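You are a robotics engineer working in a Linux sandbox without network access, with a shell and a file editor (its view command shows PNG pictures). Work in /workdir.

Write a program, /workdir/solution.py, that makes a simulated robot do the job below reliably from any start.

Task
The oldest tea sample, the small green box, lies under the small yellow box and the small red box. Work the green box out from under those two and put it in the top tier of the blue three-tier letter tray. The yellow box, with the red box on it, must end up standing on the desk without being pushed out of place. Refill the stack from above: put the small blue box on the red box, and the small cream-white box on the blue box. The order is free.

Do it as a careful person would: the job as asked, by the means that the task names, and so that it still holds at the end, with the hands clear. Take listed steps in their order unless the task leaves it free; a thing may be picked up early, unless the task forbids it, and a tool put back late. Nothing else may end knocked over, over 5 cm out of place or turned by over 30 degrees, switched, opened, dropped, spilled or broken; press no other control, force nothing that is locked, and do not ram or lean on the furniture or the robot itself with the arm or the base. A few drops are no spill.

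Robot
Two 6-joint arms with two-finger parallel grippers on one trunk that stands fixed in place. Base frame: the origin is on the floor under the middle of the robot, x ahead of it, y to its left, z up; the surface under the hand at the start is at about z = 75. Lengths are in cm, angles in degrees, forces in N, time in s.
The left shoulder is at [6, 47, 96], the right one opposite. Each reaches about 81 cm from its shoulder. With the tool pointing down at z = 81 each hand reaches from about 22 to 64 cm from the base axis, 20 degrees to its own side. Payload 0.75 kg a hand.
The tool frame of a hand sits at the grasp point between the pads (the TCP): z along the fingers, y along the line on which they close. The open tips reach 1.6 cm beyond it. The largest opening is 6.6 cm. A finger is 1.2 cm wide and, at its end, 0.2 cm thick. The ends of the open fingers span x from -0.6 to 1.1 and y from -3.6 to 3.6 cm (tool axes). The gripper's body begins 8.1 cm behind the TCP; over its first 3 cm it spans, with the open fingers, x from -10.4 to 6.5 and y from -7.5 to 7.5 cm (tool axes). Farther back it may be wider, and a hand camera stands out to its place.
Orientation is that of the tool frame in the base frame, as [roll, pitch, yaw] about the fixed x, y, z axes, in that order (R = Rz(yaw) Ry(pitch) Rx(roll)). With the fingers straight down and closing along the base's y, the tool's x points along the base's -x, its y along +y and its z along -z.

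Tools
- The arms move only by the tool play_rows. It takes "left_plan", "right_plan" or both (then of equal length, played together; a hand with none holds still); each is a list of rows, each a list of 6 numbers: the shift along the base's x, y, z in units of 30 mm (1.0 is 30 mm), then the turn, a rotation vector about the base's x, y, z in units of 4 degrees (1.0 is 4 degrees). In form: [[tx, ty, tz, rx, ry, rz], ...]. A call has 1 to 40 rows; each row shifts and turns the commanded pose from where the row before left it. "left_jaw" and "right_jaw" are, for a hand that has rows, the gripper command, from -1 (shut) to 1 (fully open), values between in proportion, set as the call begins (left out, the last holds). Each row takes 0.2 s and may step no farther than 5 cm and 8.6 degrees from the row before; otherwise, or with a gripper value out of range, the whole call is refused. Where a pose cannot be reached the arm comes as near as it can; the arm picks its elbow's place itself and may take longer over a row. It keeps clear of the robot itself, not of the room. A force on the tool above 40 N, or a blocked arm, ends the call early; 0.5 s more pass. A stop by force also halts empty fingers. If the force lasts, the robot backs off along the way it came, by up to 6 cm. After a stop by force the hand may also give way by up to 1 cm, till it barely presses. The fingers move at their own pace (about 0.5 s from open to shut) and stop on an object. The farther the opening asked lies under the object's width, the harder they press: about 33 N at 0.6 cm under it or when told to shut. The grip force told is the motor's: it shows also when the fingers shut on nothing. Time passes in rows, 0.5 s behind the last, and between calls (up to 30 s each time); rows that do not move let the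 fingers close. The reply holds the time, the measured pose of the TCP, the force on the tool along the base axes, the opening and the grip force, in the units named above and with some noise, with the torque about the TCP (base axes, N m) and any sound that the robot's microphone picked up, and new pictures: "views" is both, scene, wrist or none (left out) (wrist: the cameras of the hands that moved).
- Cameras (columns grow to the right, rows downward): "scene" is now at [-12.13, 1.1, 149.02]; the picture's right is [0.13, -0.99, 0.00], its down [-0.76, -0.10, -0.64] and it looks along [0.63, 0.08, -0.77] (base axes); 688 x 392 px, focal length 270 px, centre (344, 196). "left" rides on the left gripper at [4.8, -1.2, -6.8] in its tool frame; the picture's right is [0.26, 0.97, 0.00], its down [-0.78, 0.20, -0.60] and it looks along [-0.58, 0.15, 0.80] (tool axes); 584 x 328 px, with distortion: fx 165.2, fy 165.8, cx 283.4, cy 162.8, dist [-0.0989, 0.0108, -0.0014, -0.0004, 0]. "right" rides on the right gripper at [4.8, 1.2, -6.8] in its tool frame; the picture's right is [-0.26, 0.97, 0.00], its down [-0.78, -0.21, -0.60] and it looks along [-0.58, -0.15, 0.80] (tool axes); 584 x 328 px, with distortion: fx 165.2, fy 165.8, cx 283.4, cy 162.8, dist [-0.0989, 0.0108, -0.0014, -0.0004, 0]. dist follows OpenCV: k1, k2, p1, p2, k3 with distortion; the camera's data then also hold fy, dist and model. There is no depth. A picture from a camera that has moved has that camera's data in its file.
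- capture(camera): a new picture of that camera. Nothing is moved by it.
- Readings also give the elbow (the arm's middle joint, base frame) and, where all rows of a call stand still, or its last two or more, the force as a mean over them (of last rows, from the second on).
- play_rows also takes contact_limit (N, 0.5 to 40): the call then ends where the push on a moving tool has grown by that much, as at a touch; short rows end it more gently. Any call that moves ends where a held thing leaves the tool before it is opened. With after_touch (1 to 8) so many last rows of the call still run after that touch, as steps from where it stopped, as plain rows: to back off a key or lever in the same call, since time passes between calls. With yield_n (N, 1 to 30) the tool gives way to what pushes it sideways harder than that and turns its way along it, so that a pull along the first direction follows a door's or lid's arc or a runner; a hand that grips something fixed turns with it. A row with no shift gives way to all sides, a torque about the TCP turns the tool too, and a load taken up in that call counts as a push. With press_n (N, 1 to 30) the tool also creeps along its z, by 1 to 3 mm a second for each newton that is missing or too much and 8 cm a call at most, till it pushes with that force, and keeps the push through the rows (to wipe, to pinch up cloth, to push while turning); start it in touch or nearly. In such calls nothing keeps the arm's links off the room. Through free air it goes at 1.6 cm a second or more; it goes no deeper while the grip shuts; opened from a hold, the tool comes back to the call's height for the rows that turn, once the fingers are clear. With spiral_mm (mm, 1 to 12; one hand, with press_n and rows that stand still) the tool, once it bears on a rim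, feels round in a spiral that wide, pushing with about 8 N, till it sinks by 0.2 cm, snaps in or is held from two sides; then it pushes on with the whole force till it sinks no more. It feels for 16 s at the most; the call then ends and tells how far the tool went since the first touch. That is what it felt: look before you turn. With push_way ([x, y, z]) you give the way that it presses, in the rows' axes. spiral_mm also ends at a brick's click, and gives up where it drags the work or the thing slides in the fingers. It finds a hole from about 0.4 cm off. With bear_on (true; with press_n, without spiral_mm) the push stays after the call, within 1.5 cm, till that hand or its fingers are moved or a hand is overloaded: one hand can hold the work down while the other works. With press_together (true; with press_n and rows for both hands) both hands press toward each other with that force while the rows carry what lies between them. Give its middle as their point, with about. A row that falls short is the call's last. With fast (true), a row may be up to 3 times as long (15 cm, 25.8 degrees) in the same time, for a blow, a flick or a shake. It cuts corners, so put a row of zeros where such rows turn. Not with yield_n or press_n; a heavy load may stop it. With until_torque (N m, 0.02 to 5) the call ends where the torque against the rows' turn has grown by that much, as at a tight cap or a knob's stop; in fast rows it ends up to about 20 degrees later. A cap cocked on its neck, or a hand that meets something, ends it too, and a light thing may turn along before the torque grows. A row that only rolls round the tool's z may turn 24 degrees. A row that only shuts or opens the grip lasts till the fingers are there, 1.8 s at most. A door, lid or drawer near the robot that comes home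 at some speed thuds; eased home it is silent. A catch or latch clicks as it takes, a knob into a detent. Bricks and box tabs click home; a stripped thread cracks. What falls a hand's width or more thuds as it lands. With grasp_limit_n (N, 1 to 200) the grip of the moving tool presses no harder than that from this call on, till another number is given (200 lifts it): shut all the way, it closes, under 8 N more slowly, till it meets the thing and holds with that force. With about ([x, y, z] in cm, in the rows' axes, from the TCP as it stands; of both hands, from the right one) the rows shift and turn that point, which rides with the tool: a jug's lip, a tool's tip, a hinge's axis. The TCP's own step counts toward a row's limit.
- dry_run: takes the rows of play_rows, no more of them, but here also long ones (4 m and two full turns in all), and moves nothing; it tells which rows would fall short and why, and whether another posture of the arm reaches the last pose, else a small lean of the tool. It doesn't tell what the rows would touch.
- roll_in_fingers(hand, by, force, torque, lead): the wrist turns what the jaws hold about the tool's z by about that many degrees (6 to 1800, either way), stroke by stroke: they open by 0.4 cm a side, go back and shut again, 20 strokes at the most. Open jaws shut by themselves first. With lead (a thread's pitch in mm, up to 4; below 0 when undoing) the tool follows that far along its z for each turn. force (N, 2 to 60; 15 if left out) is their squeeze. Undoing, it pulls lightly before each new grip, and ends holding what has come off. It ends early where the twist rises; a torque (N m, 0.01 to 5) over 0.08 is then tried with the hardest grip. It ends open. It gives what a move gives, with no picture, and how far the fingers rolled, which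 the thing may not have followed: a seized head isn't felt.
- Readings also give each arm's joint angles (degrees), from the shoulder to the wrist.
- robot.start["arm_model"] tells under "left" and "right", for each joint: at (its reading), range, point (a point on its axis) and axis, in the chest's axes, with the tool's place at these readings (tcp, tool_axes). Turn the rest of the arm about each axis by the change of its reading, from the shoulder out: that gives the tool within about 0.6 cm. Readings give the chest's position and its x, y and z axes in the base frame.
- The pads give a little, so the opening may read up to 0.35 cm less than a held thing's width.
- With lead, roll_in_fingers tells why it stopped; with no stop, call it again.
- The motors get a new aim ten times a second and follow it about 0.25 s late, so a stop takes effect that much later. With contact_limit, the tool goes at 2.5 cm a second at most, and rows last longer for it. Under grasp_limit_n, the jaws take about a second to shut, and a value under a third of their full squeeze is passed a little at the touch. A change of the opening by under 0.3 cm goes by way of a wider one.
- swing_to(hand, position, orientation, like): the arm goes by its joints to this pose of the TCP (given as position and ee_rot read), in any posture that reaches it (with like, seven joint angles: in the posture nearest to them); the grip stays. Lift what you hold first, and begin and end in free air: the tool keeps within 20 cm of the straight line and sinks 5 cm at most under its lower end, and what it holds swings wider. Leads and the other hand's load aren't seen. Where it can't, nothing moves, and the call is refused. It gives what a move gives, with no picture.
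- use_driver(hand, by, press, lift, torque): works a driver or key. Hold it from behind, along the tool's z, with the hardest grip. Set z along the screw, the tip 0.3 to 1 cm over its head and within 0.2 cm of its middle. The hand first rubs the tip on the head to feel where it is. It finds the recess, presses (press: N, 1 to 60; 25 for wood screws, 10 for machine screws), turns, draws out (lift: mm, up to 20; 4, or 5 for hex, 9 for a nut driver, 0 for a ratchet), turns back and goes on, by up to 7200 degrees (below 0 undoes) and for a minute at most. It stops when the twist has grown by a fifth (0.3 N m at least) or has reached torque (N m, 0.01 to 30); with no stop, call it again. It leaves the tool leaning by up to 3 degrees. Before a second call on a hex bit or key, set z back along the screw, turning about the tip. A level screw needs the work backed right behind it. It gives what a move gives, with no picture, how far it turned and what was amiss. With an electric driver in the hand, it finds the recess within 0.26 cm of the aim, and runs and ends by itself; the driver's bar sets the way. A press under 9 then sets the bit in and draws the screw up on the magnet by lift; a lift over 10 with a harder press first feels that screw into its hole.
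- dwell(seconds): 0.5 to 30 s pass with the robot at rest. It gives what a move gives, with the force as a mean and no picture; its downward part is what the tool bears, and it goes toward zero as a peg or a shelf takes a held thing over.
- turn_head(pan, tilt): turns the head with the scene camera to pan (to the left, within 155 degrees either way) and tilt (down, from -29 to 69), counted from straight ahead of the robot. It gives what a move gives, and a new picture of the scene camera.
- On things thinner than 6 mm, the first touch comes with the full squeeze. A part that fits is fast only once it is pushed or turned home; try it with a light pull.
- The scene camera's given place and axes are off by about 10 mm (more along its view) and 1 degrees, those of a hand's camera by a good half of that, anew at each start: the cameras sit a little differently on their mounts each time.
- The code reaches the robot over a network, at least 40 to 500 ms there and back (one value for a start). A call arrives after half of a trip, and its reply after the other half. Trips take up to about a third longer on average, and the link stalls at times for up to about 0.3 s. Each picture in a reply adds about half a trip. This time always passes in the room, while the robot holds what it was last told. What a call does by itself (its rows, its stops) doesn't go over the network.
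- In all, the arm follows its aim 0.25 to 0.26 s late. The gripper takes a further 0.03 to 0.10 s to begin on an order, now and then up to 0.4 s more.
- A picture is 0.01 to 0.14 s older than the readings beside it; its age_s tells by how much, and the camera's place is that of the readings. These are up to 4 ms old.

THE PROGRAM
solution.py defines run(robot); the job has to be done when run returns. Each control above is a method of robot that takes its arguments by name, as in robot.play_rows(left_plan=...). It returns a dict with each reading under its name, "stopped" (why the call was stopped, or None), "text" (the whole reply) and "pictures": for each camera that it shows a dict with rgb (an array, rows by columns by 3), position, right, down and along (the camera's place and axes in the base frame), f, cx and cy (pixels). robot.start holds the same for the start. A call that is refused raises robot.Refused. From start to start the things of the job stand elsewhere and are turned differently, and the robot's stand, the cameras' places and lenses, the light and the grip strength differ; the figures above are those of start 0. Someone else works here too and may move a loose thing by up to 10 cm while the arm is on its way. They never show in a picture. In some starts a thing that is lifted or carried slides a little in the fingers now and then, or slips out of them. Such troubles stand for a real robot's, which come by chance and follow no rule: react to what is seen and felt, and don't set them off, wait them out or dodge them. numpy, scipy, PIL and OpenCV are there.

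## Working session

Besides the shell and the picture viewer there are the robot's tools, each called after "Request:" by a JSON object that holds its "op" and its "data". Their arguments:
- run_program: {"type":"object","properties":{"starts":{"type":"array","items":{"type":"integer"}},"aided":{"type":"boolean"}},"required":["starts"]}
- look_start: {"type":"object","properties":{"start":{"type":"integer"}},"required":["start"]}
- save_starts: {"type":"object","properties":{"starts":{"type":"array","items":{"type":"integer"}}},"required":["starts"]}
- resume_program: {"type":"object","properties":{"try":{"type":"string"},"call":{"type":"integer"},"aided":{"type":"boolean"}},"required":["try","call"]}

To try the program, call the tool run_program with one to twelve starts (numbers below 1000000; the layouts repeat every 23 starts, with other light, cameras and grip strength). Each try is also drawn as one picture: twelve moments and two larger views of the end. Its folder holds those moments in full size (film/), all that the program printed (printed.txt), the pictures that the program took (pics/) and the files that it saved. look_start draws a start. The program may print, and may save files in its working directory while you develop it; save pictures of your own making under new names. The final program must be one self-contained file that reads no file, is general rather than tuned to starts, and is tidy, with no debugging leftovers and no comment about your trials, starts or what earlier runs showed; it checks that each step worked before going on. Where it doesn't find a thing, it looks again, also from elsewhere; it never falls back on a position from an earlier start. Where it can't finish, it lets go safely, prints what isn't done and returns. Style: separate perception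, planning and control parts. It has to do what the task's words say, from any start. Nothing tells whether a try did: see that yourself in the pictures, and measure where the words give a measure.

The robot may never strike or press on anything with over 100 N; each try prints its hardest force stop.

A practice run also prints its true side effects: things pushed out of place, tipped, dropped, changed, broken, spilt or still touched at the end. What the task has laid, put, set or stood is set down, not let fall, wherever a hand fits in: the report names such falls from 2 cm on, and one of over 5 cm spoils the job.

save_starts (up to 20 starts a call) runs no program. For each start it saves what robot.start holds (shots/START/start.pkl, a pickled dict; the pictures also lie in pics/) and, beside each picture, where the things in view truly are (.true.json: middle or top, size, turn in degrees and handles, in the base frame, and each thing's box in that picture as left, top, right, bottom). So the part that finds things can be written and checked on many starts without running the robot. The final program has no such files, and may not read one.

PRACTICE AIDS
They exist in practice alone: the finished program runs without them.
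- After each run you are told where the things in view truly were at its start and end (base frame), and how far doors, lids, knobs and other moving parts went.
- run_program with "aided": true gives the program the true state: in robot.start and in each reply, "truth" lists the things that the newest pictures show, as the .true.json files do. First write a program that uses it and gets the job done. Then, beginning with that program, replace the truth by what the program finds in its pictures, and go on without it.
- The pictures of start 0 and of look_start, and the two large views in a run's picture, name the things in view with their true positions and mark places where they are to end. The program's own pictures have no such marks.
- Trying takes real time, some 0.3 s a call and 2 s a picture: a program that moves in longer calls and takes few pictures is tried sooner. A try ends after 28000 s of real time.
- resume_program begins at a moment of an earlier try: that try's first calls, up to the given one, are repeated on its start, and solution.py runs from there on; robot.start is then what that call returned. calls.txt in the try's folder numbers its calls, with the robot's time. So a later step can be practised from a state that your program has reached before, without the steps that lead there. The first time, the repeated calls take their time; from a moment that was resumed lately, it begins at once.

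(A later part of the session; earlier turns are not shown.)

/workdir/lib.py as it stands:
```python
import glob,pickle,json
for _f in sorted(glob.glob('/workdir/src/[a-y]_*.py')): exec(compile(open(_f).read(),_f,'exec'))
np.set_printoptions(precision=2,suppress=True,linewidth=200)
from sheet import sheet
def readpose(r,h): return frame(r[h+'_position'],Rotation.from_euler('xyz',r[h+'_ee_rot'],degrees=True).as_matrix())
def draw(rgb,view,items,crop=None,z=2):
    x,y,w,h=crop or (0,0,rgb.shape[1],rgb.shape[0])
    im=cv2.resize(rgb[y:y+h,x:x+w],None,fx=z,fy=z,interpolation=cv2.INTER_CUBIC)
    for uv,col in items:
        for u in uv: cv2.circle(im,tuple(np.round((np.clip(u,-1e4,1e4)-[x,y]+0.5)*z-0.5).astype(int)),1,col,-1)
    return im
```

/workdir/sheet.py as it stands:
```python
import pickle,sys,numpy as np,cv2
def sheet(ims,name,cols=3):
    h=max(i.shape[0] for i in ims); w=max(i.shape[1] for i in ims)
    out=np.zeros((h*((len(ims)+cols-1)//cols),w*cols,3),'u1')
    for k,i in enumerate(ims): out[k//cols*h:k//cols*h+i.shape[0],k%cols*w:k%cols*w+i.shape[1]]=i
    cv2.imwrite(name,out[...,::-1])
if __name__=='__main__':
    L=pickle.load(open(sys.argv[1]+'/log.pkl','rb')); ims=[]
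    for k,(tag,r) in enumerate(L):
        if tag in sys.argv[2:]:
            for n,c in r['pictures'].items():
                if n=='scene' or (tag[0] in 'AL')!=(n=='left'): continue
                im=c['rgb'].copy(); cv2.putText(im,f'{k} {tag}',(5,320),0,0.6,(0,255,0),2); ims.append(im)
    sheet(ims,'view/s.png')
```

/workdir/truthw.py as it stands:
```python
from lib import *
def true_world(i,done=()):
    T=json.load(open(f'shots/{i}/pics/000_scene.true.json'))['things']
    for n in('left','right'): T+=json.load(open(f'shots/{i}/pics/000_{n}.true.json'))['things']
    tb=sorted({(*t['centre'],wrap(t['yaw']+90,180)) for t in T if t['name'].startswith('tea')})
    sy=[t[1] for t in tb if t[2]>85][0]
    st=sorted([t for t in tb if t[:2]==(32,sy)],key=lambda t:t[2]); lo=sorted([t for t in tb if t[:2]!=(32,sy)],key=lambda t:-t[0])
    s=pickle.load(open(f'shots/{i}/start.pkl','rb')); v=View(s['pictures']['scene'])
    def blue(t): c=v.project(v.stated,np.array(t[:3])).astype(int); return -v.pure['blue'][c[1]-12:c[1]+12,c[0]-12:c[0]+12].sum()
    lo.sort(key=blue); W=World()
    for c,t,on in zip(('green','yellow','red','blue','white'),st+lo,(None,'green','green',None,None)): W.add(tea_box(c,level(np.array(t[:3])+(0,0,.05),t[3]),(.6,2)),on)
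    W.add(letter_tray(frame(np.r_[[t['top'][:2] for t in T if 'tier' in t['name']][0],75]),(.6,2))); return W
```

```bash
cd /workdir; grep -n -B8 -A8 '!!' runs/034_start148/trace.txt | cut -c1-210 | head -90; echo ------; head -14 runs/034_start141/trace.txt | cut -c1-200; grep -c '!!' runs/034_*/trace.txt
```

```text
93-  #70 t155 r n3 to (63.36 -2.42 105.57 az38.6 t60.7) miss [-0.1  -0.03  0.32] [ 0.  -0.4  0.2] F[-8. -5.  1.] w5.81  
94-  #71 t157 r n4 to (63.56 -2.34 103.97 az38.7 t59.3) miss [ 0.13 -0.06  0.11] [ 0.1 -0.3 -0.1] F[-30. -20.  -8.] w5.81  
95-  #72 t158 r n3 to (63.76 -2.27 102.38 az38.8 t58.0) miss [ 0.   -0.08  0.24] [ 0.1 -0.3 -0.1] F[-10.  -7.  -0.] w5.81  
96-  #73 t160 r n1 to (63.76 -2.27 102.38 az38.8 t58.0) miss [ 0.09 -0.05 -0.24] [-0.2  0.1 -0.2] F[-24. -17.  -5.] w5.81  
97-  #74 t162 r n3 to (63.76 -2.27 100.98 az38.8 t58.0) miss [ 0.16 -0.02  0.08] [ 0.2 -0.3  0.1] F[24. 16. 12.] w5.81  
98-  #75 t163 r n2 to (63.76 -2.27 100.48 az38.8 t58.0) miss [ 0.17 -0.01  0.57] [ 0.4 -0.5  0.2] F[24. 16. 13.] w5.81  
99-  #77 jaw r 6.6 -> w6.59 moved [-0.03 -0.02  0.01 -0.17  0.11  0.02] F[-18. -13.  -6.] 0.0
100-  #78 t169 r n7 to (63.53 -2.45 107.53 az38.8 t62.0) miss [-0.12  0.16 -1.55] [-1.   1.8 -0.3] F[ 4.  2. -7.] w6.59  
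101:  !! #79 stopped stopped in row 4 (right hand): the force on the tool passed its limit at 40 N (the readings are from after the stop); the commanded pose is now the measured one
102-  #80 t172 r n2 to (63.53 -2.45 107.53 az38.8 t62.0) miss [-0.09  0.26  0.04] [ 0.3 -0.   0.3] F[-17. -13.  -8.] w6.59  
103-> inspect right green
104-  #81 t174 r n4 to (61.11 -4.09 107.56 az39.1 t62.2) miss [-0.17  0.08 -0.21] [-0.1  0.3  0.3] F[26. 20.  6.] w6.59  
105-LOOK 16 #82 [-0.1  -0.   -0.02  0.01 -0.07 -0.06] tray[s0.97 n62 64.8 2.3 -1] green[s1.00 n42 66.0 -0.6 40] cpu 0.3
106-   singly ('green', array([65.98, -0.61]), 40)
107-> transfer blue 
108-  #83 t183 r n23 to (41.10 -12.12 87.45 az101.0 t30.0) miss [-0.33 -0.51  1.3 ] [1.  1.3 0. ] F[4. 1. 6.] w6.59  
109-> take right blue Grasp(flip=0, tilt=30, back=np.float64(0.39999999999999997), up=0.7, lean=15.0)
------
> work
> calibrate left
> calibrate right
  #1 t3 r n4 to (31.15 -20.61 109.84 az15.1 t-0.3) miss [-0.08  0.09 -0.01] [-0.   0.5 -0.2] F[10. 12.  6.] w6.59  
> TROUBLE calibrate the right camera does not show its fingertips clearly
the right camera does not show its fingertips clearly
> calibrate right
> search 
  #3 t8 l n9 to (32.00 31.00 107.00 az-0.0 t0.0) miss [-0.18 -0.1   0.35] [-0.3  0.1  0. ] F[12. -8.  8.] w6.59  
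  #4 t11 r n7 to (30.00 -33.00 107.00 az-0.0 t0.0) miss [ 0.07 -0.33  0.3 ] [ 0.4 -0.3  0.4] F[10.  7.  6.] w6.59  
LOOK 0 #5 [-0.09  0.13  0.69  0.74 -0.31 -1.09] green[s0.96 n53 31.9 6.2 0] blue[s1.00 n31 44.3 -4.2 -19] white[s0.90 n33 27.1 -18.6 107] tray[s0.95 n171 65.2 2.9 0] cpu 6.7
  #6 t23 r n11 to (34.00 -9.00 101.00 az-0.0 t-5.0) miss [ 0.03  0.08 -0.71] [-0.5 -0.5 -0.3] F[-12. -15.  -6.] w6.59  
LOOK 1 #7 [-0.23 -0.08  0.36  1.55  2.01 -2.79] green[s0.97 n91 31.9 6.0 1] blue[s0.92 n24 44.5 -4.4 -20] white[s1.00 n25 26.2 -18.3 -165] tray[s0.94 n59 65.3 2.6 -0] cpu 0.9
> ease
runs/034_start139/trace.txt:0
runs/034_start140/trace.txt:0
runs/034_start141/trace.txt:0
runs/034_start142/trace.txt:0
runs/034_start143/trace.txt:0
runs/034_start144/trace.txt:0
runs/034_start145/trace.txt:0
runs/034_start146/trace.txt:0
runs/034_start147/trace.txt:0
runs/034_start148/trace.txt:1
runs/034_start149/trace.txt:0
runs/034_start150/trace.txt:0
```

View /workdir/runs/034_start148/film.png

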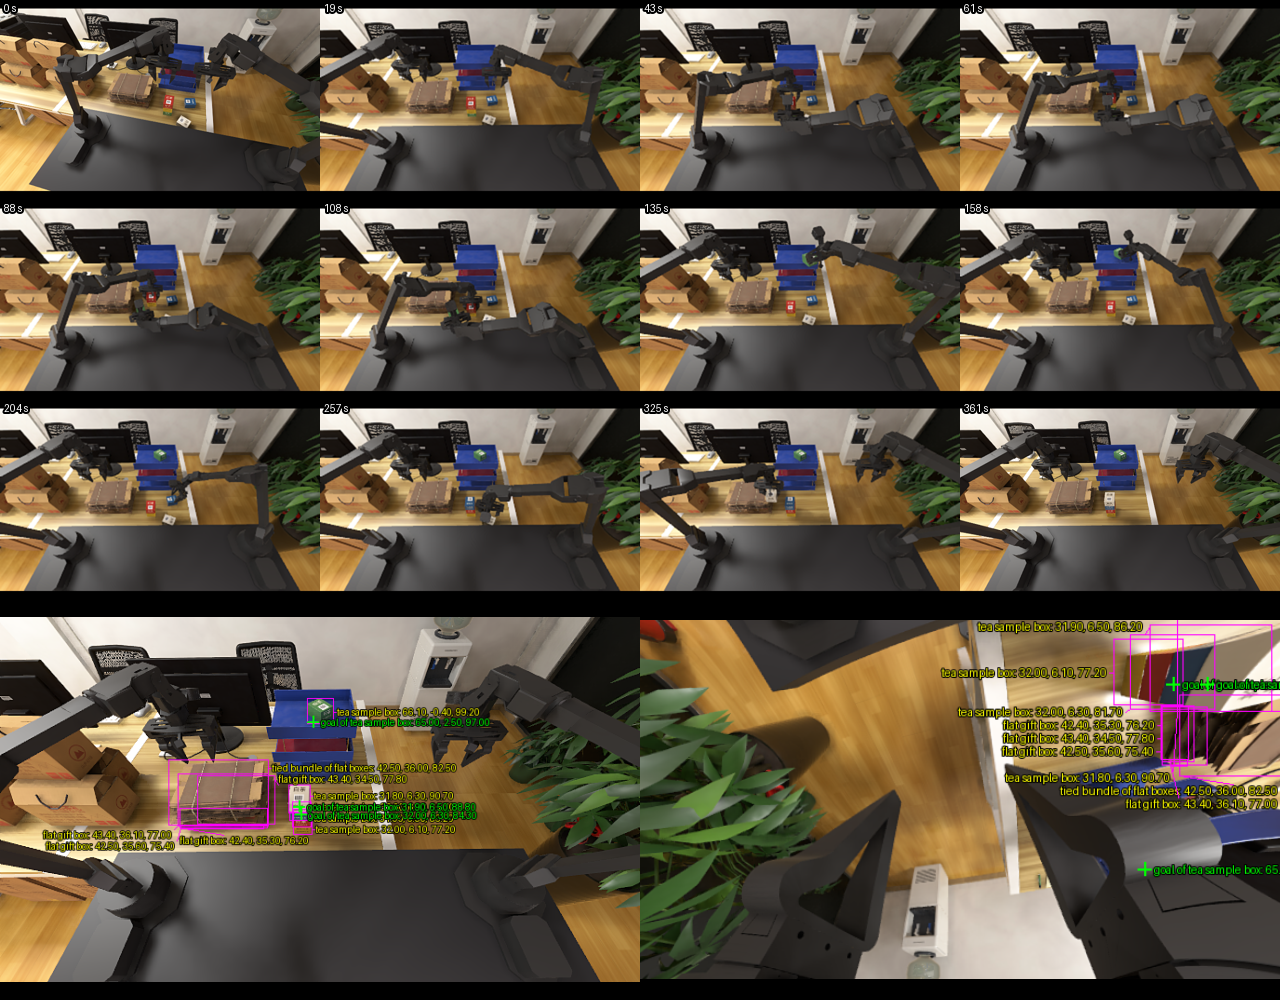

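```bash
cd /workdir; for d in runs/01[0-9]_* runs/02[56]_* runs/03[0234]_*; do f=$d/printed.txt; [ -f $f ] && grep -v '^pair' $f | sed "s|^|$(basename $d): |"; done | grep -v '^\S* *$' | cut -c1-150 | awk -F': ' '{k=$2; c[k]++; s[k]=s[k]" "$1} END{for(k in c) print c[k], k, "::", substr(s[k],1,220)}' | sort -rn | head -40; ls runs | sed 's/_.*//' | uniq -c | tr '\n' ' '
```

```text
19 the blue box is not seen where it was ::  014_start36 015_start29 016_start41 016_start42 016_start44 018_start48 019_start56 025_start105 026_start112 026_start117 026_start118 030_start123 030_start124 033_start136 033_start137 034_start142 034_start146 034_s
17 the left arm did not get through ::  026_start106 026_start106 026_start106 026_start106 026_start106 026_start106 026_start106 026_start106 026_start106 026_start106 026_start106 026_start106 026_start106 026_start106 026_start106 026_start106 026_start10
14 the yellow box is not seen where it was ::  016_start40 016_start40 016_start40 016_start40 016_start40 016_start40 016_start40 016_start40 016_start40 016_start40 016_start40 016_start40 016_start40 016_start40
13 the right arm did not get through ::  016_start43 016_start43 016_start43 016_start43 016_start43 016_start43 016_start43 016_start43 016_start43 016_start43 016_start43 016_start43 016_start43
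12 Not done ::  016_start40 016_start40 016_start40 016_start40 016_start40 017_start51 017_start51 026_start106 026_start106 026_start106 026_start106 026_start106
12   File "solution.py", line 1377, in g ::  011_start2 011_start2 011_start2 011_start2 011_start20 011_start20 011_start20 011_start20 011_start4 011_start4 011_start4 011_start4
12     return f(self, *a, **k) ::  011_start2 011_start2 011_start2 011_start2 011_start20 011_start20 011_start20 011_start20 011_start4 011_start4 011_start4 011_start4
9 the white box is not seen where it was ::  016_start43 018_start47 018_start50 019_start52 019_start61 019_start63 026_start120 032_start126 034_start143
8 the green box did not touch down where it should ::  017_start51 017_start51 017_start51 017_start51 017_start51 017_start51 017_start51 025_start111
6 the yellow box slid in the fingers ::  026_start106 032_start130 033_start134 033_start134 033_start138 034_start149
6 the right camera does not show its fingertips clearly ::  026_start117 026_start117 026_start117 026_start117 026_start117 034_start141
5 the left camera does not show its fingertips clearly ::  026_start116 026_start116 026_start116 026_start116 032_start133
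5 the fingers did not get round the blue box ::  017_start51 017_start51 017_start51 017_start51 017_start51
4 the green box is not seen where it was ::  014_start24 014_start24 017_start51 017_start51
3 TROUBLE lower blocked ::  011_start2 011_start20 011_start4
3 TROUBLE line_up the white box is not where it was ::  012_start4 012_start4 012_start4
3 CRASH Traceback (most recent call last): ::  011_start2 011_start20 011_start4
3 <run_path>.Trouble ::  011_start2 011_start20 011_start4
3   File "solution.py", line 1399, in run ::  011_start2 011_start20 011_start4
3   File "solution.py", line 1318, in run ::  011_start2 011_start20 011_start4
3   File "solution.py", line 1302, in work ::  011_start2 011_start20 011_start4
3   File "solution.py", line 1275, in put ::  011_start2 011_start20 011_start4
3   File "solution.py", line 1226, in extract ::  011_start2 011_start20 011_start4
3   File "solution.py", line 1184, in lower ::  011_start2 011_start20 011_start4
3     ~~~~~~~~~~~~~~~^^ ::  011_start2 011_start20 011_start4
3     ~~~~~~~~~~^^^^^^^^^^^ ::  011_start2 011_start20 011_start4
3     ~~~~~~~~^^^^^^^^^^^^^^^^^^^ ::  011_start2 011_start20 011_start4
3     ~~~~^^^^^^^^^^^^^^^ ::  011_start2 011_start20 011_start4
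3     ~~~~^^ ::  011_start2 011_start20 011_start4
3     step() ::  011_start2 011_start20 011_start4
3     self.put(puller, in_tray()) ::  011_start2 011_start20 011_start4
3     self.lower(arm, rest) ::  011_start2 011_start20 011_start4
3     raise Trouble("blocked") ::  011_start2 011_start20 011_start4
3     _run(_Robot(robot)) ::  011_start2 011_start20 011_start4
3     Job(robot).work() ::  011_start2 011_start20 011_start4
2 the yellow box did not touch down where it should ::  016_start44 016_start44
2 the white box is not seen where it was set down ::  014_start24 026_start112
2 the right hand can't set the green box down there ::  026_start113 026_start113
2 the place for the white box is not seen where it was ::  025_start106 025_start111
2 the fingers did not get round the white box ::  025_start103 032_start133
      1 003       1 004       1 005       1 006       1 007       1 008       2 009       2 010       3 011       3 012       8 013       4 014       4 015       6 016       6 017       6 018      12 019       8 020      12 021      12 022       6 023       4 024      12 025      12 026       1 027       1 028       1 029       4 030       1 031       8 032       6 033      12 034 
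```

```bash
cd /workdir; ls runs/034_start148; cat runs/034_start148/calls.txt | head -5; cat t_cover.py; cat dev_fault.py; cat build.sh
```

```text
calls.pkl
calls.txt
film
film.png
looks.pkl.gz
pics
printed.txt
solution.py
trace.txt
1 4.0 s play_rows
2 7.2 s play_rows
3 8.4 s turn_head
4 19.1 s play_rows
5 20.1 s play_rows
# coverage of the planner: nudged and dropped boxes
from lib import *
from truthw import true_world
import time,sys
from multiprocessing import Pool
limbs=[Limb(s) for s in HANDS]
WORLDS=[true_world(i) for i in range(23)]
def case(seed,kind):
    rng=np.random.default_rng(seed)
    while 1:
        i=seed%23; W=copy.deepcopy(WORLDS[i]); home=W['green'].pose.copy(); g=W.remove('green'); W.fixed.append(CLUTTER.moved(frame(home[:3,3])))
        for c in ('yellow','red'): W.things[c]=W[c].moved(frame((0,0,-4.5)))
        c=rng.choice(['blue','white'] if kind=='nudge' else ['green','green','blue','white']); c=str(c)
        if c=='white': W.remove('blue'); W.add(tea_box('blue',shifted(W['red'].pose,(0,0,4.5))),'red')
        if kind=='nudge':
            a=rng.uniform(0,360); P=level(W[c].place+rng.uniform(0,10)*rot([0,0,a])[:,0],heading(W[c].pose)+rng.uniform(-8,8))
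        elif c=='green':
            k=rng.integers(3)
            p=[rng.uniform((23,7.5),(33,11)),rng.uniform((23,-12),(48,10)),rng.uniform((23,-12),(48,10))][k]+(0,home[1,3]); P=level((*p,77.25),rng.normal(18,12))
            W.add(g)
        else:
            s=rng.uniform(); P=level((*(s*W[c].place+(1-s)*home[:3,3]+rng.normal(0,2.5,3))[:2],77.25),rng.uniform(0,180))
        W.things[c]=W[c].at(P)
        others=[t for t in W.obstacles(c) if t is not W.fixed[1]]
        if clearance([P],BOX_POINTS,others)[0]>(1.0 if kind=='nudge' else 0.2) and P[1,3]>home[1,3]-24.5 and clearance([P],BOX_POINTS,[W.fixed[1]])[0]>-0.5: return W,c,home
def goal_of(c): return in_tray() if c=='green' else on_box(BASES[c])
TRAY=in_tray()
def one(a):
    W,c,home=case(*a); t=time.process_time(); P=W[c].pose; out=[]
    if c=='green':
        for k,b in (('blue','red'),('white','blue')): W.remove(k); W.add(tea_box(k,shifted(W[b].pose,(0,0,4.5))),'red')
    for _ in range(5):
        goal=TRAY if c=='green' else on_box(BASES[c]); cost,l,g=plan_grasp(limbs,W,c,goal); how='grasp'
        if cost>5:
            aside=on_desk(W,c,[tea_box('yellow',home)]); d=plan_grasp(limbs,W,c,aside)
            if d[1] and (l is None or d[0]<cost-3):
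                cost,l,g=d; Q=aside.poses[plan_set_down(l,g.grip(),aside,W,c)[1]]; W.things[c]=W[c].at(level((*Q[:2,3],77.25),heading(Q)))
                out.append('aside(%.0f %+.0f y%.0f) %.1f'%(Q[0,3],Q[1,3]-home[1,3],heading(Q),cost)); continue
        if l: out.append('%s %.1f'%(how,cost)); break
        r=plan_shove(limbs,W,c)
        if r is None: out.append('NONE'); break
        out.append('shove(%.0f %.0f)'%tuple(r[2][:2])); W.things[c]=W[c].at(shifted(W[c].pose,r[2]))
    else: out.append('NONE')
    return a,c,home[1,3],P[0,3],P[1,3]-home[1,3],wrap(heading(P),180),out,time.process_time()-t
if __name__=='__main__':
    kind=sys.argv[1]; seeds=range(int(sys.argv[2])) if len(sys.argv)==3 else map(int,sys.argv[2:])
    with Pool(2) as p: R=p.map(one,[(s,kind) for s in seeds],chunksize=2)
    import collections
    print(collections.Counter(' '.join(o.split('(')[0].split()[0] for o in r[6]) for r in R), 'max t %.1f'%max(r[7] for r in R))
    print('dear',sum(float(r[6][-1].split()[1])>5 for r in R if r[6][-1][0] in 'ga'))
    for r in R:
        if r[6][-1]=='NONE' or len(sys.argv)>3: print(r[0][0],r[1],'stack %.1f at (%.1f %+.1f) yaw %.0f'%r[2:6],r[6],'%.1fs'%r[7])
    pickle.dump(R,open('/tmp/cover_%s.pkl'%kind,'wb'))

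# ---- development: drops a box on purpose, to test the recovery
FAULTS = FAULT_LIST
_fault = {}
_follow = Arm.follow
def _follow2(self, aims, **options):
    import inspect as _i
    if self.load and _fault and self.held.colour == _fault['colour']:
        names = [f.function for f in _i.stack(0)]
        if _fault['phase'] in names and len(aims) > _fault['least']:
            if _fault['skip'] > 0:
                _fault['skip'] -= 1
            else:
                k = max(1, int(_fault['share'] * (len(aims) - 1))); _fault.clear()
                _follow(self, aims[:k + 1], **options)
                print('FAULT drop', self.held.colour, 'at', (self.pose @ self.held.pose)[:3, 3])
                self.robot.play_rows(**{self.side + '_plan': [STILL] * 6, self.side + '_jaw': 1})
                self.robot.play_rows(**{self.side + '_plan': [STILL] * 6, self.side + '_jaw': -1})
                self.send([STILL] * 2)
                print('FAULT recaught')
                aims = aims[k:]
    return _follow(self, aims, **options)
Arm.follow = _follow2
_follow3 = Arm.follow
def _follow4(self, aims, **options):
    import inspect as _i
    if self.load and _fault and 'swing' + self.held.colour == _fault['colour'] and _fault['phase'] in [f.function for f in _i.stack(0)] and len(aims) > _fault['least']:
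        if _fault['skip'] > 0: _fault['skip'] -= 1
        else:
            _fault.clear(); print('FAULT swing')
            self.robot.play_rows(**{self.side + '_plan': [STILL] * 10, self.side + '_jaw': -1}, grasp_limit_n=1)
            self.robot.play_rows(**{self.side + '_plan': [STILL] * 6, self.side + '_jaw': -1}, grasp_limit_n=15)
            self.send([STILL] * 2)
    return _follow3(self, aims, **options)
Arm.follow = _follow4
_refit3 = refit_load
def refit_load(view, mount, boxes, *a):
    import inspect as _i
    out = _refit3(view, mount, boxes, *a)
    if _fault and _fault['colour'] == 'bite' and _fault['phase'] in [f.function for f in _i.stack(0)]:
        if _fault['skip'] > 0: _fault['skip'] -= 1
        else: _fault.clear(); _low[0] = True; print('FAULT low bite')
    return out
_low = [False]
_bite = Arm.bite.fget
def _bite2(self):
    low, _low[0] = _low[0], False
    return 0.5 if low else _bite(self)
Arm.bite = property(_bite2)
_run3 = run
def run(robot):
    rng = np.random.default_rng(int(robot.start['pictures']['scene']['rgb'].sum()))
    c, p, least, skip = FAULTS[rng.integers(len(FAULTS))]
    _fault.clear(); _fault.update(colour=c, phase=p, least=least, skip=skip, share=rng.uniform(0.1, 1.0))
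    _run3(robot)
#!/bin/bash
cd /workdir; cat src/[a-y]_*.py > solution.py
[ "$1" = final ] || cat dev_tail.py >> solution.py
python3 -c "import solution"
```

```bash
cd /workdir; cat lib.py | head -20; time python3 t_cover.py nudge 230 2>&1 | tail -30
```

```text
import glob,pickle,json
for _f in sorted(glob.glob('/workdir/src/[a-y]_*.py')): exec(compile(open(_f).read(),_f,'exec'))
np.set_printoptions(precision=2,suppress=True,linewidth=200)
from sheet import sheet
def readpose(r,h): return frame(r[h+'_position'],Rotation.from_euler('xyz',r[h+'_ee_rot'],degrees=True).as_matrix())
def draw(rgb,view,items,crop=None,z=2):
    x,y,w,h=crop or (0,0,rgb.shape[1],rgb.shape[0])
    im=cv2.resize(rgb[y:y+h,x:x+w],None,fx=z,fy=z,interpolation=cv2.INTER_CUBIC)
    for uv,col in items:
        for u in uv: cv2.circle(im,tuple(np.round((np.clip(u,-1e4,1e4)-[x,y]+0.5)*z-0.5).astype(int)),1,col,-1)
    return im
Counter({'grasp': 217, 'shove grasp': 12, 'shove shove grasp': 1}) max t 6.6
dear 0
real	1m10.220s
user	2m13.799s
sys	0m1.462s
```

Request:
{"op": "run_program", "data": {"starts": [500013,500014,500015,500016,500017,500018,500019,500020,500021,500022,500023,500024]}}

```text
start 500013: the program ran to its end; ended at 299 s after 138 calls; force stops 0; side effects: none; picture: runs/035_start500013/film.png
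truly, at the start (base frame, cm): tea sample box middle [32.0, 5.8, 77.2], turned -90.0 degrees; out-tray stack upper tier top [65.0, 2.5, 97.0], turned -90.0 degrees; tea sample box middle [39.9, -10.5, 77.2], turned 149.0 degrees; tea sample box middle [32.0, 5.8, 86.2], turned -90.0 degrees; tea sample box middle [29.5, -14.9, 77.2], turned -105.0 degrees; tea sample box middle [32.0, 5.8, 81.7], turned -90.0 degrees; tied bundle of flat boxes middle [42.5, 36.0, 82.5], turned -86.0 degrees; red ledger middle [65.0, 3.0, 87.4], turned -90.0 degrees; out-tray stack middle [65.0, 2.5, 88.3], turned -90.0 degrees
truly, at the end (base frame, cm): tea sample box middle [61.7, -4.2, 99.2], turned -61.0 degrees; out-tray stack upper tier top [65.0, 2.5, 97.0], turned -90.0 degrees; tea sample box middle [32.0, 5.8, 86.2], turned 89.0 degrees; tea sample box middle [32.0, 5.8, 81.7], turned -90.0 degrees; tea sample box middle [32.0, 5.9, 90.7], turned 89.0 degrees; tied bundle of flat boxes middle [42.5, 36.0, 82.5], turned -86.0 degrees; flat gift box middle [43.4, 34.5, 77.8], turned -94.0 degrees; flat gift box middle [43.4, 36.1, 77.0], turned -87.0 degrees; flat gift box middle [42.4, 35.3, 76.2], turned -90.0 degrees; flat gift box middle [42.5, 35.6, 75.4], turned -90.0 degrees; tea sample box middle [32.0, 5.8, 77.2], turned -90.0 degrees
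pair [ 0.12 -0.09] [ 0.14 -0.07]

start 500014: the program ran to its end; ended at 410 s after 179 calls; force stops 0; side effects: none; picture: runs/035_start500014/film.png
truly, at the start (base frame, cm): tea sample box middle [32.0, 5.8, 77.2], turned -90.0 degrees; out-tray stack upper tier top [65.0, 2.5, 97.0], turned -90.0 degrees; tea sample box middle [46.8, -14.2, 77.2], turned -136.0 degrees; tea sample box middle [32.0, 5.8, 86.2], turned -90.0 degrees; tea sample box middle [29.8, -4.8, 77.2], turned 49.0 degrees; tea sample box middle [32.0, 5.8, 81.7], turned -90.0 degrees; tied bundle of flat boxes middle [42.5, 36.0, 82.5], turned -86.0 degrees
truly, at the end (base frame, cm): tea sample box middle [61.2, -4.3, 99.2], turned -52.0 degrees; out-tray stack upper tier top [65.0, 2.5, 97.0], turned -90.0 degrees; tea sample box middle [32.4, 5.8, 86.2], turned -91.0 degrees; tea sample box middle [32.3, 5.8, 81.7], turned -90.0 degrees; tea sample box middle [32.2, 5.9, 90.7], turned -92.0 degrees; tied bundle of flat boxes middle [42.5, 36.0, 82.5], turned -86.0 degrees; flat gift box middle [43.4, 34.6, 77.8], turned -94.0 degrees; flat gift box middle [43.4, 36.1, 77.0], turned -87.0 degrees; flat gift box middle [42.4, 35.3, 76.2], turned -90.0 degrees; flat gift box middle [42.5, 35.6, 75.4], turned -90.0 degrees; tea sample box middle [32.3, 5.8, 77.2], turned -89.0 degrees
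the yellow box slid in the fingers
pair [ 0.1  -0.12] [ 0.09 -0.11]
the blue box is not seen where it was

start 500015: the program ran to its end; ended at 338 s after 150 calls; force stops 0; side effects: none; picture: runs/035_start500015/film.png
truly, at the start (base frame, cm): tea sample box middle [32.0, 5.8, 77.2], turned -90.0 degrees; out-tray stack upper tier top [65.0, 2.5, 97.0], turned -90.0 degrees; tea sample box middle [43.9, -5.2, 77.2], turned 90.0 degrees; tea sample box middle [32.0, 5.8, 86.2], turned -90.0 degrees; tea sample box middle [23.9, -13.6, 77.2], turned -21.0 degrees; tea sample box middle [32.0, 5.8, 81.7], turned -90.0 degrees; tied bundle of flat boxes middle [42.5, 36.0, 82.5], turned -86.0 degrees; flat gift box middle [43.4, 34.5, 77.8], turned -94.0 degrees; red ledger middle [65.0, 3.0, 87.4], turned -90.0 degrees
truly, at the end (base frame, cm): tea sample box middle [61.1, -3.8, 99.2], turned -61.0 degrees; out-tray stack upper tier top [65.0, 2.5, 97.0], turned -90.0 degrees; tea sample box middle [32.2, 5.5, 86.2], turned -90.0 degrees; tea sample box middle [32.3, 5.4, 81.7], turned -90.0 degrees; tea sample box middle [32.1, 5.3, 90.7], turned 91.0 degrees; tied bundle of flat boxes middle [42.5, 36.0, 82.5], turned -86.0 degrees; flat gift box middle [43.4, 34.5, 77.8], turned -94.0 degrees; flat gift box middle [43.4, 36.1, 77.0], turned -87.0 degrees; flat gift box middle [42.4, 35.3, 76.2], turned -90.0 degrees; flat gift box middle [42.5, 35.6, 75.4], turned -90.0 degrees; tea sample box middle [32.3, 5.3, 77.2], turned -90.0 degrees
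pair [ 0.26 -0.45] [ 0.31 -0.38]
the blue box is not seen where it was

start 500016: the program ran to its end; ended at 336 s after 149 calls; force stops 0; side effects: none; picture: runs/035_start500016/film.png
truly, at the start (base frame, cm): tea sample box middle [32.0, 5.8, 77.2], turned -90.0 degrees; out-tray stack upper tier top [65.0, 2.5, 97.0], turned -90.0 degrees; tea sample box middle [43.4, -4.1, 77.2], turned 35.0 degrees; tea sample box middle [32.0, 5.8, 86.2], turned -90.0 degrees; tea sample box middle [22.0, -18.4, 77.3], turned -77.0 degrees; tea sample box middle [32.0, 5.8, 81.7], turned -90.0 degrees; tied bundle of flat boxes middle [42.5, 36.0, 82.5], turned -86.0 degrees; red ledger middle [65.0, 3.0, 87.4], turned -90.0 degrees; out-tray stack middle [65.0, 2.5, 88.3], turned -90.0 degrees; flat gift box middle [43.4, 34.6, 77.8], turned -94.0 degrees
truly, at the end (base frame, cm): tea sample box middle [62.4, -3.3, 99.2], turned -50.0 degrees; out-tray stack upper tier top [65.0, 2.5, 97.0], turned -90.0 degrees; tea sample box middle [31.9, 5.6, 86.2], turned 89.0 degrees; tea sample box middle [31.9, 5.8, 81.7], turned -91.0 degrees; tea sample box middle [31.8, 5.7, 90.7], turned 88.0 degrees; tied bundle of flat boxes middle [42.5, 36.0, 82.5], turned -86.0 degrees; flat gift box middle [43.4, 34.6, 77.8], turned -94.0 degrees; flat gift box middle [43.4, 36.1, 77.0], turned -87.0 degrees; flat gift box middle [42.4, 35.3, 76.2], turned -90.0 degrees; flat gift box middle [42.5, 35.6, 75.4], turned -90.0 degrees; tea sample box middle [31.9, 5.7, 77.2], turned -91.0 degrees
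pair [ 0.05 -0.02] [0.06 0.01]

start 500017: the program ran to its end; ended at 382 s after 181 calls; force stops 0; side effects: none; picture: runs/035_start500017/film.png
truly, at the start (base frame, cm): tea sample box middle [32.0, 5.8, 77.2], turned -90.0 degrees; out-tray stack upper tier top [65.0, 2.5, 97.0], turned -90.0 degrees; tea sample box middle [46.8, 3.0, 77.2], turned 124.0 degrees; tea sample box middle [32.0, 5.8, 86.2], turned -90.0 degrees; tea sample box middle [22.4, -3.1, 77.2], turned 7.0 degrees; tea sample box middle [32.0, 5.8, 81.7], turned -90.0 degrees; tied bundle of flat boxes middle [42.5, 36.0, 82.5], turned -86.0 degrees; flat gift box middle [43.4, 34.6, 77.8], turned -94.0 degrees; flat gift box middle [42.4, 35.3, 76.2], turned -90.0 degrees; flat gift box middle [43.4, 36.1, 77.0], turned -87.0 degrees; flat gift box middle [42.5, 35.6, 75.4], turned -90.0 degrees; red ledger middle [65.0, 3.0, 87.4], turned -90.0 degrees; out-tray stack middle [65.0, 2.5, 88.3], turned -90.0 degrees
truly, at the end (base frame, cm): tea sample box middle [60.1, -4.3, 99.2], turned -60.0 degrees; out-tray stack upper tier top [64.8, 2.5, 97.0], turned -90.0 degrees; tea sample box middle [31.9, 6.1, 86.2], turned 89.0 degrees; tea sample box middle [31.9, 6.1, 81.7], turned -91.0 degrees; tea sample box middle [31.9, 6.1, 90.7], turned 90.0 degrees; tied bundle of flat boxes middle [42.5, 36.0, 82.5], turned -86.0 degrees; flat gift box middle [43.4, 34.6, 77.8], turned -94.0 degrees; flat gift box middle [43.4, 36.1, 77.0], turned -87.0 degrees; flat gift box middle [42.4, 35.3, 76.2], turned -90.0 degrees; flat gift box middle [42.5, 35.6, 75.4], turned -90.0 degrees; tea sample box middle [31.9, 6.0, 77.2], turned -91.0 degrees
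the right camera does not show its fingertips clearly
the yellow box slid in the fingers
pair [-0.11  0.02] [-0.1   0.01]

start 500018: the program ran to its end; ended at 315 s after 149 calls; force stops 0; side effects: none; picture: runs/035_start500018/film.png
truly, at the start (base frame, cm): tea sample box middle [32.0, 0.8, 77.2], turned -90.0 degrees; out-tray stack upper tier top [65.0, -2.5, 97.0], turned -90.0 degrees; tea sample box middle [38.6, -18.5, 77.2], turned 29.0 degrees; tea sample box middle [32.0, 0.8, 86.2], turned -90.0 degrees; tea sample box middle [28.6, -10.5, 77.2], turned -85.0 degrees; tea sample box middle [32.0, 0.8, 81.7], turned -90.0 degrees; tied bundle of flat boxes middle [42.5, 31.0, 82.5], turned -86.0 degrees; flat gift box middle [43.4, 29.6, 77.8], turned -94.0 degrees; red ledger middle [65.0, -2.0, 87.4], turned -90.0 degrees; out-tray stack middle [65.0, -2.5, 88.3], turned -90.0 degrees; flat gift box middle [42.4, 30.3, 76.2], turned -90.0 degrees; flat gift box middle [43.4, 31.1, 77.0], turned -87.0 degrees
truly, at the end (base frame, cm): tea sample box middle [63.4, -7.4, 99.2], turned -60.0 degrees; out-tray stack upper tier top [65.0, -2.5, 97.0], turned -90.0 degrees; tea sample box middle [32.1, 0.6, 86.2], turned -90.0 degrees; tea sample box middle [32.2, 0.6, 81.7], turned -90.0 degrees; tea sample box middle [32.1, 0.6, 90.7], turned -89.0 degrees; tied bundle of flat boxes middle [42.5, 31.0, 82.5], turned -86.0 degrees; flat gift box middle [43.4, 29.6, 77.8], turned -94.0 degrees; flat gift box middle [43.4, 31.1, 77.0], turned -87.0 degrees; flat gift box middle [42.4, 30.3, 76.2], turned -90.0 degrees; flat gift box middle [42.5, 30.6, 75.4], turned -90.0 degrees; tea sample box middle [32.2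, 0.6, 77.2], turned -90.0 degrees
pair [ 0.25 -0.27] [ 0.25 -0.26]

start 500019: the program ran to its end; ended at 358 s after 152 calls; force stops 0; side effects: none; picture: runs/035_start500019/film.png
truly, at the start (base frame, cm): tea sample box middle [32.0, 5.8, 77.2], turned -90.0 degrees; out-tray stack upper tier top [65.0, 2.5, 97.0], turned -90.0 degrees; tea sample box middle [40.2, -15.7, 77.2], turned -152.0 degrees; tea sample box middle [32.0, 5.8, 86.2], turned -90.0 degrees; tea sample box middle [28.6, -11.1, 77.2], turned -51.0 degrees; tea sample box middle [32.0, 5.8, 81.7], turned -90.0 degrees; tied bundle of flat boxes middle [42.5, 36.0, 82.5], turned -86.0 degrees; red ledger middle [65.0, 3.0, 87.4], turned -90.0 degrees; out-tray stack middle [65.0, 2.5, 88.3], turned -90.0 degrees; flat gift box middle [43.4, 34.6, 77.8], turned -94.0 degrees
truly, at the end (base frame, cm): tea sample box middle [62.4, -3.1, 99.2], turned -50.0 degrees; out-tray stack upper tier top [65.0, 2.5, 97.0], turned -90.0 degrees; tea sample box middle [32.1, 6.0, 86.2], turned 89.0 degrees; tea sample box middle [32.1, 6.0, 81.7], turned -90.0 degrees; tea sample box middle [31.9, 5.9, 90.7], turned -83.0 degrees; tied bundle of flat boxes middle [42.5, 36.0, 82.5], turned -86.0 degrees; flat gift box middle [43.4, 34.6, 77.8], turned -94.0 degrees; flat gift box middle [43.4, 36.1, 77.0], turned -87.0 degrees; flat gift box middle [42.4, 35.3, 76.2], turned -90.0 degrees; flat gift box middle [42.5, 35.6, 75.4], turned -90.0 degrees; tea sample box middle [32.0, 6.0, 77.2], turned -90.0 degrees
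pair [-0.03  0.09] [0.03 0.12]
the blue box is not seen where it was

start 500020: the program ran to its end; ended at 334 s after 141 calls; force stops 0; side effects: none; picture: runs/035_start500020/film.png
truly, at the start (base frame, cm): tea sample box middle [32.0, 5.8, 77.2], turned -90.0 degrees; out-tray stack upper tier top [65.0, 2.5, 97.0], turned -90.0 degrees; tea sample box middle [37.3, -4.8, 77.2], turned 126.0 degrees; tea sample box middle [32.0, 5.8, 86.2], turned -90.0 degrees; tea sample box middle [38.6, -14.8, 77.2], turned 103.0 degrees; tea sample box middle [32.0, 5.8, 81.7], turned -90.0 degrees; tied bundle of flat boxes middle [42.5, 36.0, 82.5], turned -86.0 degrees; red ledger middle [65.0, 3.0, 87.4], turned -90.0 degrees; out-tray stack middle [65.0, 2.5, 88.3], turned -90.0 degrees; flat gift box middle [43.4, 34.6, 77.8], turned -94.0 degrees
truly, at the end (base frame, cm): tea sample box middle [62.2, -3.4, 99.2], turned -51.0 degrees; out-tray stack upper tier top [65.0, 2.5, 97.0], turned -90.0 degrees; tea sample box middle [32.1, 6.5, 86.2], turned 89.0 degrees; tea sample box middle [32.1, 6.4, 81.7], turned -91.0 degrees; tea sample box middle [32.1, 6.3, 90.7], turned 89.0 degrees; tied bundle of flat boxes middle [42.5, 36.0, 82.5], turned -86.0 degrees; flat gift box middle [43.4, 34.6, 77.8], turned -94.0 degrees; flat gift box middle [43.4, 36.1, 77.0], turned -87.0 degrees; flat gift box middle [42.4, 35.3, 76.2], turned -90.0 degrees; flat gift box middle [42.5, 35.6, 75.4], turned -90.0 degrees; tea sample box middle [32.0, 6.2, 77.2], turned -90.0 degrees
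pair [-0.02  0.14] [-0.02  0.12]

start 500021: the program ran to its end; ended at 323 s after 155 calls; force stops 0; side effects: none; picture: runs/035_start500021/film.png
truly, at the start (base frame, cm): tea sample box middle [32.0, 5.8, 77.2], turned -90.0 degrees; out-tray stack upper tier top [65.0, 2.5, 97.0], turned -90.0 degrees; tea sample box middle [40.9, -6.6, 77.2], turned 52.0 degrees; tea sample box middle [32.0, 5.8, 86.2], turned -90.0 degrees; tea sample box middle [24.1, -8.7, 77.2], turned -69.0 degrees; tea sample box middle [32.0, 5.8, 81.7], turned -90.0 degrees; tied bundle of flat boxes middle [42.5, 36.0, 82.5], turned -86.0 degrees; flat gift box middle [43.4, 34.5, 77.8], turned -94.0 degrees; flat gift box middle [42.4, 35.3, 76.2], turned -90.0 degrees; flat gift box middle [43.4, 36.1, 77.0], turned -87.0 degrees; flat gift box middle [42.5, 35.6, 75.4], turned -90.0 degrees
truly, at the end (base frame, cm): tea sample box middle [60.6, -2.9, 99.2], turned -60.0 degrees; out-tray stack upper tier top [65.0, 2.5, 97.0], turned -90.0 degrees; tea sample box middle [32.3, 5.5, 86.2], turned 93.0 degrees; tea sample box middle [32.2, 5.6, 81.7], turned -89.0 degrees; tea sample box middle [32.5, 5.5, 90.7], turned 92.0 degrees; tied bundle of flat boxes middle [42.5, 36.0, 82.5], turned -86.0 degrees; flat gift box middle [43.4, 34.5, 77.8], turned -94.0 degrees; flat gift box middle [43.4, 36.1, 77.0], turned -87.0 degrees; flat gift box middle [42.4, 35.3, 76.2], turned -90.0 degrees; flat gift box middle [42.5, 35.6, 75.4], turned -90.0 degrees; tea sample box middle [32.2, 5.6, 77.2], turned -89.0 degrees
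pair [-0.01 -0.21] [ 0.03 -0.2 ]

start 500022: the program ran to its end; ended at 332 s after 141 calls; force stops 0; side effects: none; picture: runs/035_start500022/film.png
truly, at the start (base frame, cm): tea sample box middle [32.0, 0.8, 77.2], turned -90.0 degrees; out-tray stack upper tier top [65.0, -2.5, 97.0], turned -90.0 degrees; tea sample box middle [29.0, -11.6, 77.2], turned 169.0 degrees; tea sample box middle [32.0, 0.8, 86.2], turned -90.0 degrees; tea sample box middle [31.7, -22.3, 77.3], turned -159.0 degrees; tea sample box middle [32.0, 0.8, 81.7], turned -90.0 degrees; tied bundle of flat boxes middle [42.5, 31.0, 82.5], turned -86.0 degrees; red ledger middle [65.0, -2.0, 87.4], turned -90.0 degrees; flat gift box middle [43.4, 29.5, 77.8], turned -94.0 degrees; out-tray stack middle [65.0, -2.5, 88.3], turned -90.0 degrees; flat gift box middle [42.4, 30.3, 76.2], turned -90.0 degrees; flat gift box middle [43.4, 31.1, 77.0], turned -87.0 degrees
truly, at the end (base frame, cm): tea sample box middle [61.8, -9.7, 99.2], turned -81.0 degrees; out-tray stack upper tier top [65.0, -2.5, 97.0], turned -90.0 degrees; tea sample box middle [32.1, 0.9, 86.2], turned 89.0 degrees; tea sample box middle [32.0, 0.8, 81.7], turned -90.0 degrees; tea sample box middle [32.2, 0.9, 90.7], turned 89.0 degrees; tied bundle of flat boxes middle [42.5, 31.0, 82.5], turned -86.0 degrees; flat gift box middle [43.4, 29.5, 77.8], turned -94.0 degrees; flat gift box middle [43.4, 31.1, 77.0], turned -87.0 degrees; flat gift box middle [42.4, 30.3, 76.2], turned -90.0 degrees; flat gift box middle [42.5, 30.6, 75.4], turned -90.0 degrees; tea sample box middle [31.9, 0.8, 77.2], turned -90.0 degrees
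pair [-0.13 -0.09] [ 0.09 -0.18]

start 500023: the program ran to its end; ended at 329 s after 144 calls; force stops 0; side effects: none; picture: runs/035_start500023/film.png
truly, at the start (base frame, cm): tea sample box middle [32.0, 5.8, 77.2], turned -90.0 degrees; out-tray stack upper tier top [65.0, 2.5, 97.0], turned -90.0 degrees; tea sample box middle [44.5, -4.5, 77.2], turned 69.0 degrees; tea sample box middle [32.0, 5.8, 86.2], turned -90.0 degrees; tea sample box middle [26.2, -18.3, 77.3], turned -75.0 degrees; tea sample box middle [32.0, 5.8, 81.7], turned -90.0 degrees; tied bundle of flat boxes middle [42.5, 36.0, 82.5], turned -86.0 degrees; flat gift box middle [43.4, 34.5, 77.8], turned -94.0 degrees; red ledger middle [65.0, 3.0, 87.4], turned -90.0 degrees
truly, at the end (base frame, cm): tea sample box middle [61.5, -2.8, 99.2], turned -49.0 degrees; out-tray stack upper tier top [65.0, 2.5, 97.0], turned -90.0 degrees; tea sample box middle [32.0, 5.9, 86.2], turned 89.0 degrees; tea sample box middle [32.0, 5.8, 81.7], turned -91.0 degrees; tea sample box middle [31.9, 5.9, 90.7], turned 88.0 degrees; tied bundle of flat boxes middle [42.5, 36.0, 82.5], turned -86.0 degrees; flat gift box middle [43.4, 34.5, 77.8], turned -94.0 degrees; flat gift box middle [43.4, 36.1, 77.0], turned -87.0 degrees; flat gift box middle [42.4, 35.3, 76.2], turned -90.0 degrees; flat gift box middle [42.5, 35.6, 75.4], turned -90.0 degrees; tea sample box middle [32.0, 5.8, 77.2], turned -90.0 degrees
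pair [-0.07 -0.04] [-0.11  0.  ]

start 500024: the program ran to its end; ended at 379 s after 156 calls; force stops 0; side effects: none; picture: runs/035_start500024/film.png
truly, at the start (base frame, cm): tea sample box middle [32.0, 5.8, 77.2], turned -90.0 degrees; out-tray stack upper tier top [65.0, 2.5, 97.0], turned -90.0 degrees; tea sample box middle [46.4, -11.2, 77.2], turned 45.0 degrees; tea sample box middle [32.0, 5.8, 86.2], turned -90.0 degrees; tea sample box middle [31.6, -10.1, 77.2], turned -176.0 degrees; tea sample box middle [32.0, 5.8, 81.7], turned -90.0 degrees; tied bundle of flat boxes middle [42.5, 36.0, 82.5], turned -86.0 degrees; flat gift box middle [43.4, 34.6, 77.8], turned -94.0 degrees; flat gift box middle [42.4, 35.3, 76.2], turned -90.0 degrees; flat gift box middle [43.4, 36.1, 77.0], turned -87.0 degrees; out-tray stack middle [65.0, 2.5, 88.3], turned -90.0 degrees; flat gift box middle [42.5, 35.6, 75.4], turned -90.0 degrees
truly, at the end (base frame, cm): tea sample box middle [62.0, -3.2, 99.2], turned -49.0 degrees; out-tray stack upper tier top [65.0, 2.5, 97.0], turned -90.0 degrees; tea sample box middle [32.3, 5.7, 86.2], turned 91.0 degrees; tea sample box middle [32.3, 5.6, 81.7], turned -89.0 degrees; tea sample box middle [32.4, 6.0, 90.7], turned 90.0 degrees; tied bundle of flat boxes middle [42.5, 36.0, 82.5], turned -86.0 degrees; flat gift box middle [43.4, 34.6, 77.8], turned -94.0 degrees; flat gift box middle [43.4, 36.1, 77.0], turned -87.0 degrees; flat gift box middle [42.4, 35.3, 76.2], turned -90.0 degrees; flat gift box middle [42.5, 35.6, 75.4], turned -90.0 degrees; tea sample box middle [32.3, 5.4, 77.2], turned -89.0 degrees
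pair [ 0.18 -0.19] [ 0.21 -0.12]
```

```bash
cd /workdir; awk '/> deliver right/{f=1} f{print} /> inspect right green/{if(f)exit}' runs/035_start500017/trace.txt | cut -c1-190; python3 t_touch.py 'runs/03[45]*' | tail -30
```

```text
> deliver right
> put right 
  #102 t211 l n10 to (32.00 31.00 107.00 az-0.0 t0.0) miss [ 0.18 -0.49  0.58] [-0.8 -0.  -0.3] F[ 9. -6.  2.] w6.60  
  #103 t217 r n15 to (44.89 -7.78 110.54 az30.7 t49.8) miss [0.11 0.64 0.55] [0.6 0.8 0.3] F[ 0.  1. -9.] w5.80  
   held green [-0.04 -0.02  0.2   0.2   2.11  0.27]
LOOK 20 #104 [ 0.08 -0.05 -0.09 -2.17  1.11 -0.59] tray[s1.00 n83 65.2 2.1 1] cpu 0.4
  #105 t223 r n6 to (54.56 -8.94 110.53 az31.0 t51.9) miss [-0.05 -0.14 -0.2 ] [-0.1  0.3  0. ] F[11. 10.  5.] w5.80  
   held green [ 0.01 -0.   -0.01 -0.08 -0.13 -0.13]
LOOK 21 #106 [ 0.11 -0.04 -0.86  1.44  0.63  0.16] tray[s1.00 n122 65.0 2.1 0] cpu 0.3
  #107 t226 r n3 to (58.63 -6.22 107.54 az30.2 t51.8) miss [ 0.09 -0.24  0.1 ] [ 0.4 -0.2  0. ] F[-17. -15.  -8.] w5.80  
   held green [ 0.    0.    0.   -0.03  0.01 -0.  ]
LOOK 22 #108 [ 0.42  0.02  0.31 -0.75 -0.8  -0.53] tray[s0.98 n40 64.6 2.1 -0] cpu 0.2
> lower right 
  #109 t230 r n3 to (59.00 -6.25 106.25 az29.8 t49.5) miss [ 0.08 -0.2  -0.22] [-0.4  0.1 -0.5] F[-18. -16.  -8.] w5.80  
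  #110 t231 r n3 to (58.85 -6.08 104.53 az29.9 t46.7) miss [-0.09  0.09 -0.33] [-0.2  0.3  0.1] F[-18. -16.  -7.] w5.80  
  #111 t233 r n3 to (58.70 -5.91 102.81 az29.9 t43.8) miss [-0.03  0.2  -0.26] [0.  0.2 0.1] F[-14. -12.  -4.] w5.80  
  #112 t234 r n1 to (58.70 -5.91 102.81 az29.9 t43.8) miss [ 0.02  0.12 -0.07] [-0.  -0.   0.2] F[12. 11. -1.] w5.80  
  #113 t236 r n4 to (58.70 -5.91 101.41 az29.9 t43.8) miss [ 0.07  0.   -0.5 ] [ 0.3  0.3 -0.5] F[16. 13. 11.] w5.80  
  #114 t237 r n1 to (58.70 -5.91 100.91 az29.9 t43.8) miss [ 0.06 -0.01  0.01] [ 0.2  0.1 -0.5] F[4. 3. 3.] w5.80  
  #115 t239 r n2 to (58.70 -5.91 100.41 az29.9 t43.8) miss [0.12 0.02 0.5 ] [ 0.5 -0.2 -0.3] F[15. 12. 15.] w5.80  
  #117 jaw r 6.6 -> w6.60 moved [ 0.09 -0.15  0.01 -0.07 -0.03  0.23] F[-2. -2.  4.] 0.1
  #118 t245 r n7 to (58.17 -6.21 107.54 az29.9 t51.8) miss [-0.01  0.02 -0.29] [-1.7  0.   0.7] F[18. 15.  4.] w6.60  
  #119 t246 r n1 to (58.17 -6.21 107.54 az29.9 t51.8) miss [-0.07  0.07  0.02] [-0.3 -0.1  0.3] F[21. 17.  6.] w6.60  
> inspect right green
tray 0 short, last step, back-off rise, jaw, shoulderTraceback (most recent call last):
  File "/workdir/t_touch.py", line 21, in <module>
    print(kind,len(R),'short, last step, back-off rise, jaw, shoulder'); print(np.percentile(A,[0,10,50,90,100],axis=0))
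                                                                               ~~~~~~~~~~~~~^^^^^^^^^^^^^^^^^^^^^^^^^^^
    return _quantile_unchecked(
        a, q, axis, out, overwrite_input, method, keepdims, weights)
    return _ureduce(a,
                    func=_quantile_ureduce_func,
    ...<5 lines>...
                    overwrite_input=overwrite_input,
                    method=method)
    r = func(a, **kwargs)
    result = _quantile(arr,
                       quantiles=q,
    ...<2 lines>...
                       out=out,
                       weights=wgt)
    slices_having_nans = np.isnan(arr[-1, ...])
                                  ~~~^^^^^^^^^
IndexError: index -1 is out of bounds for axis 0 with size 0
```

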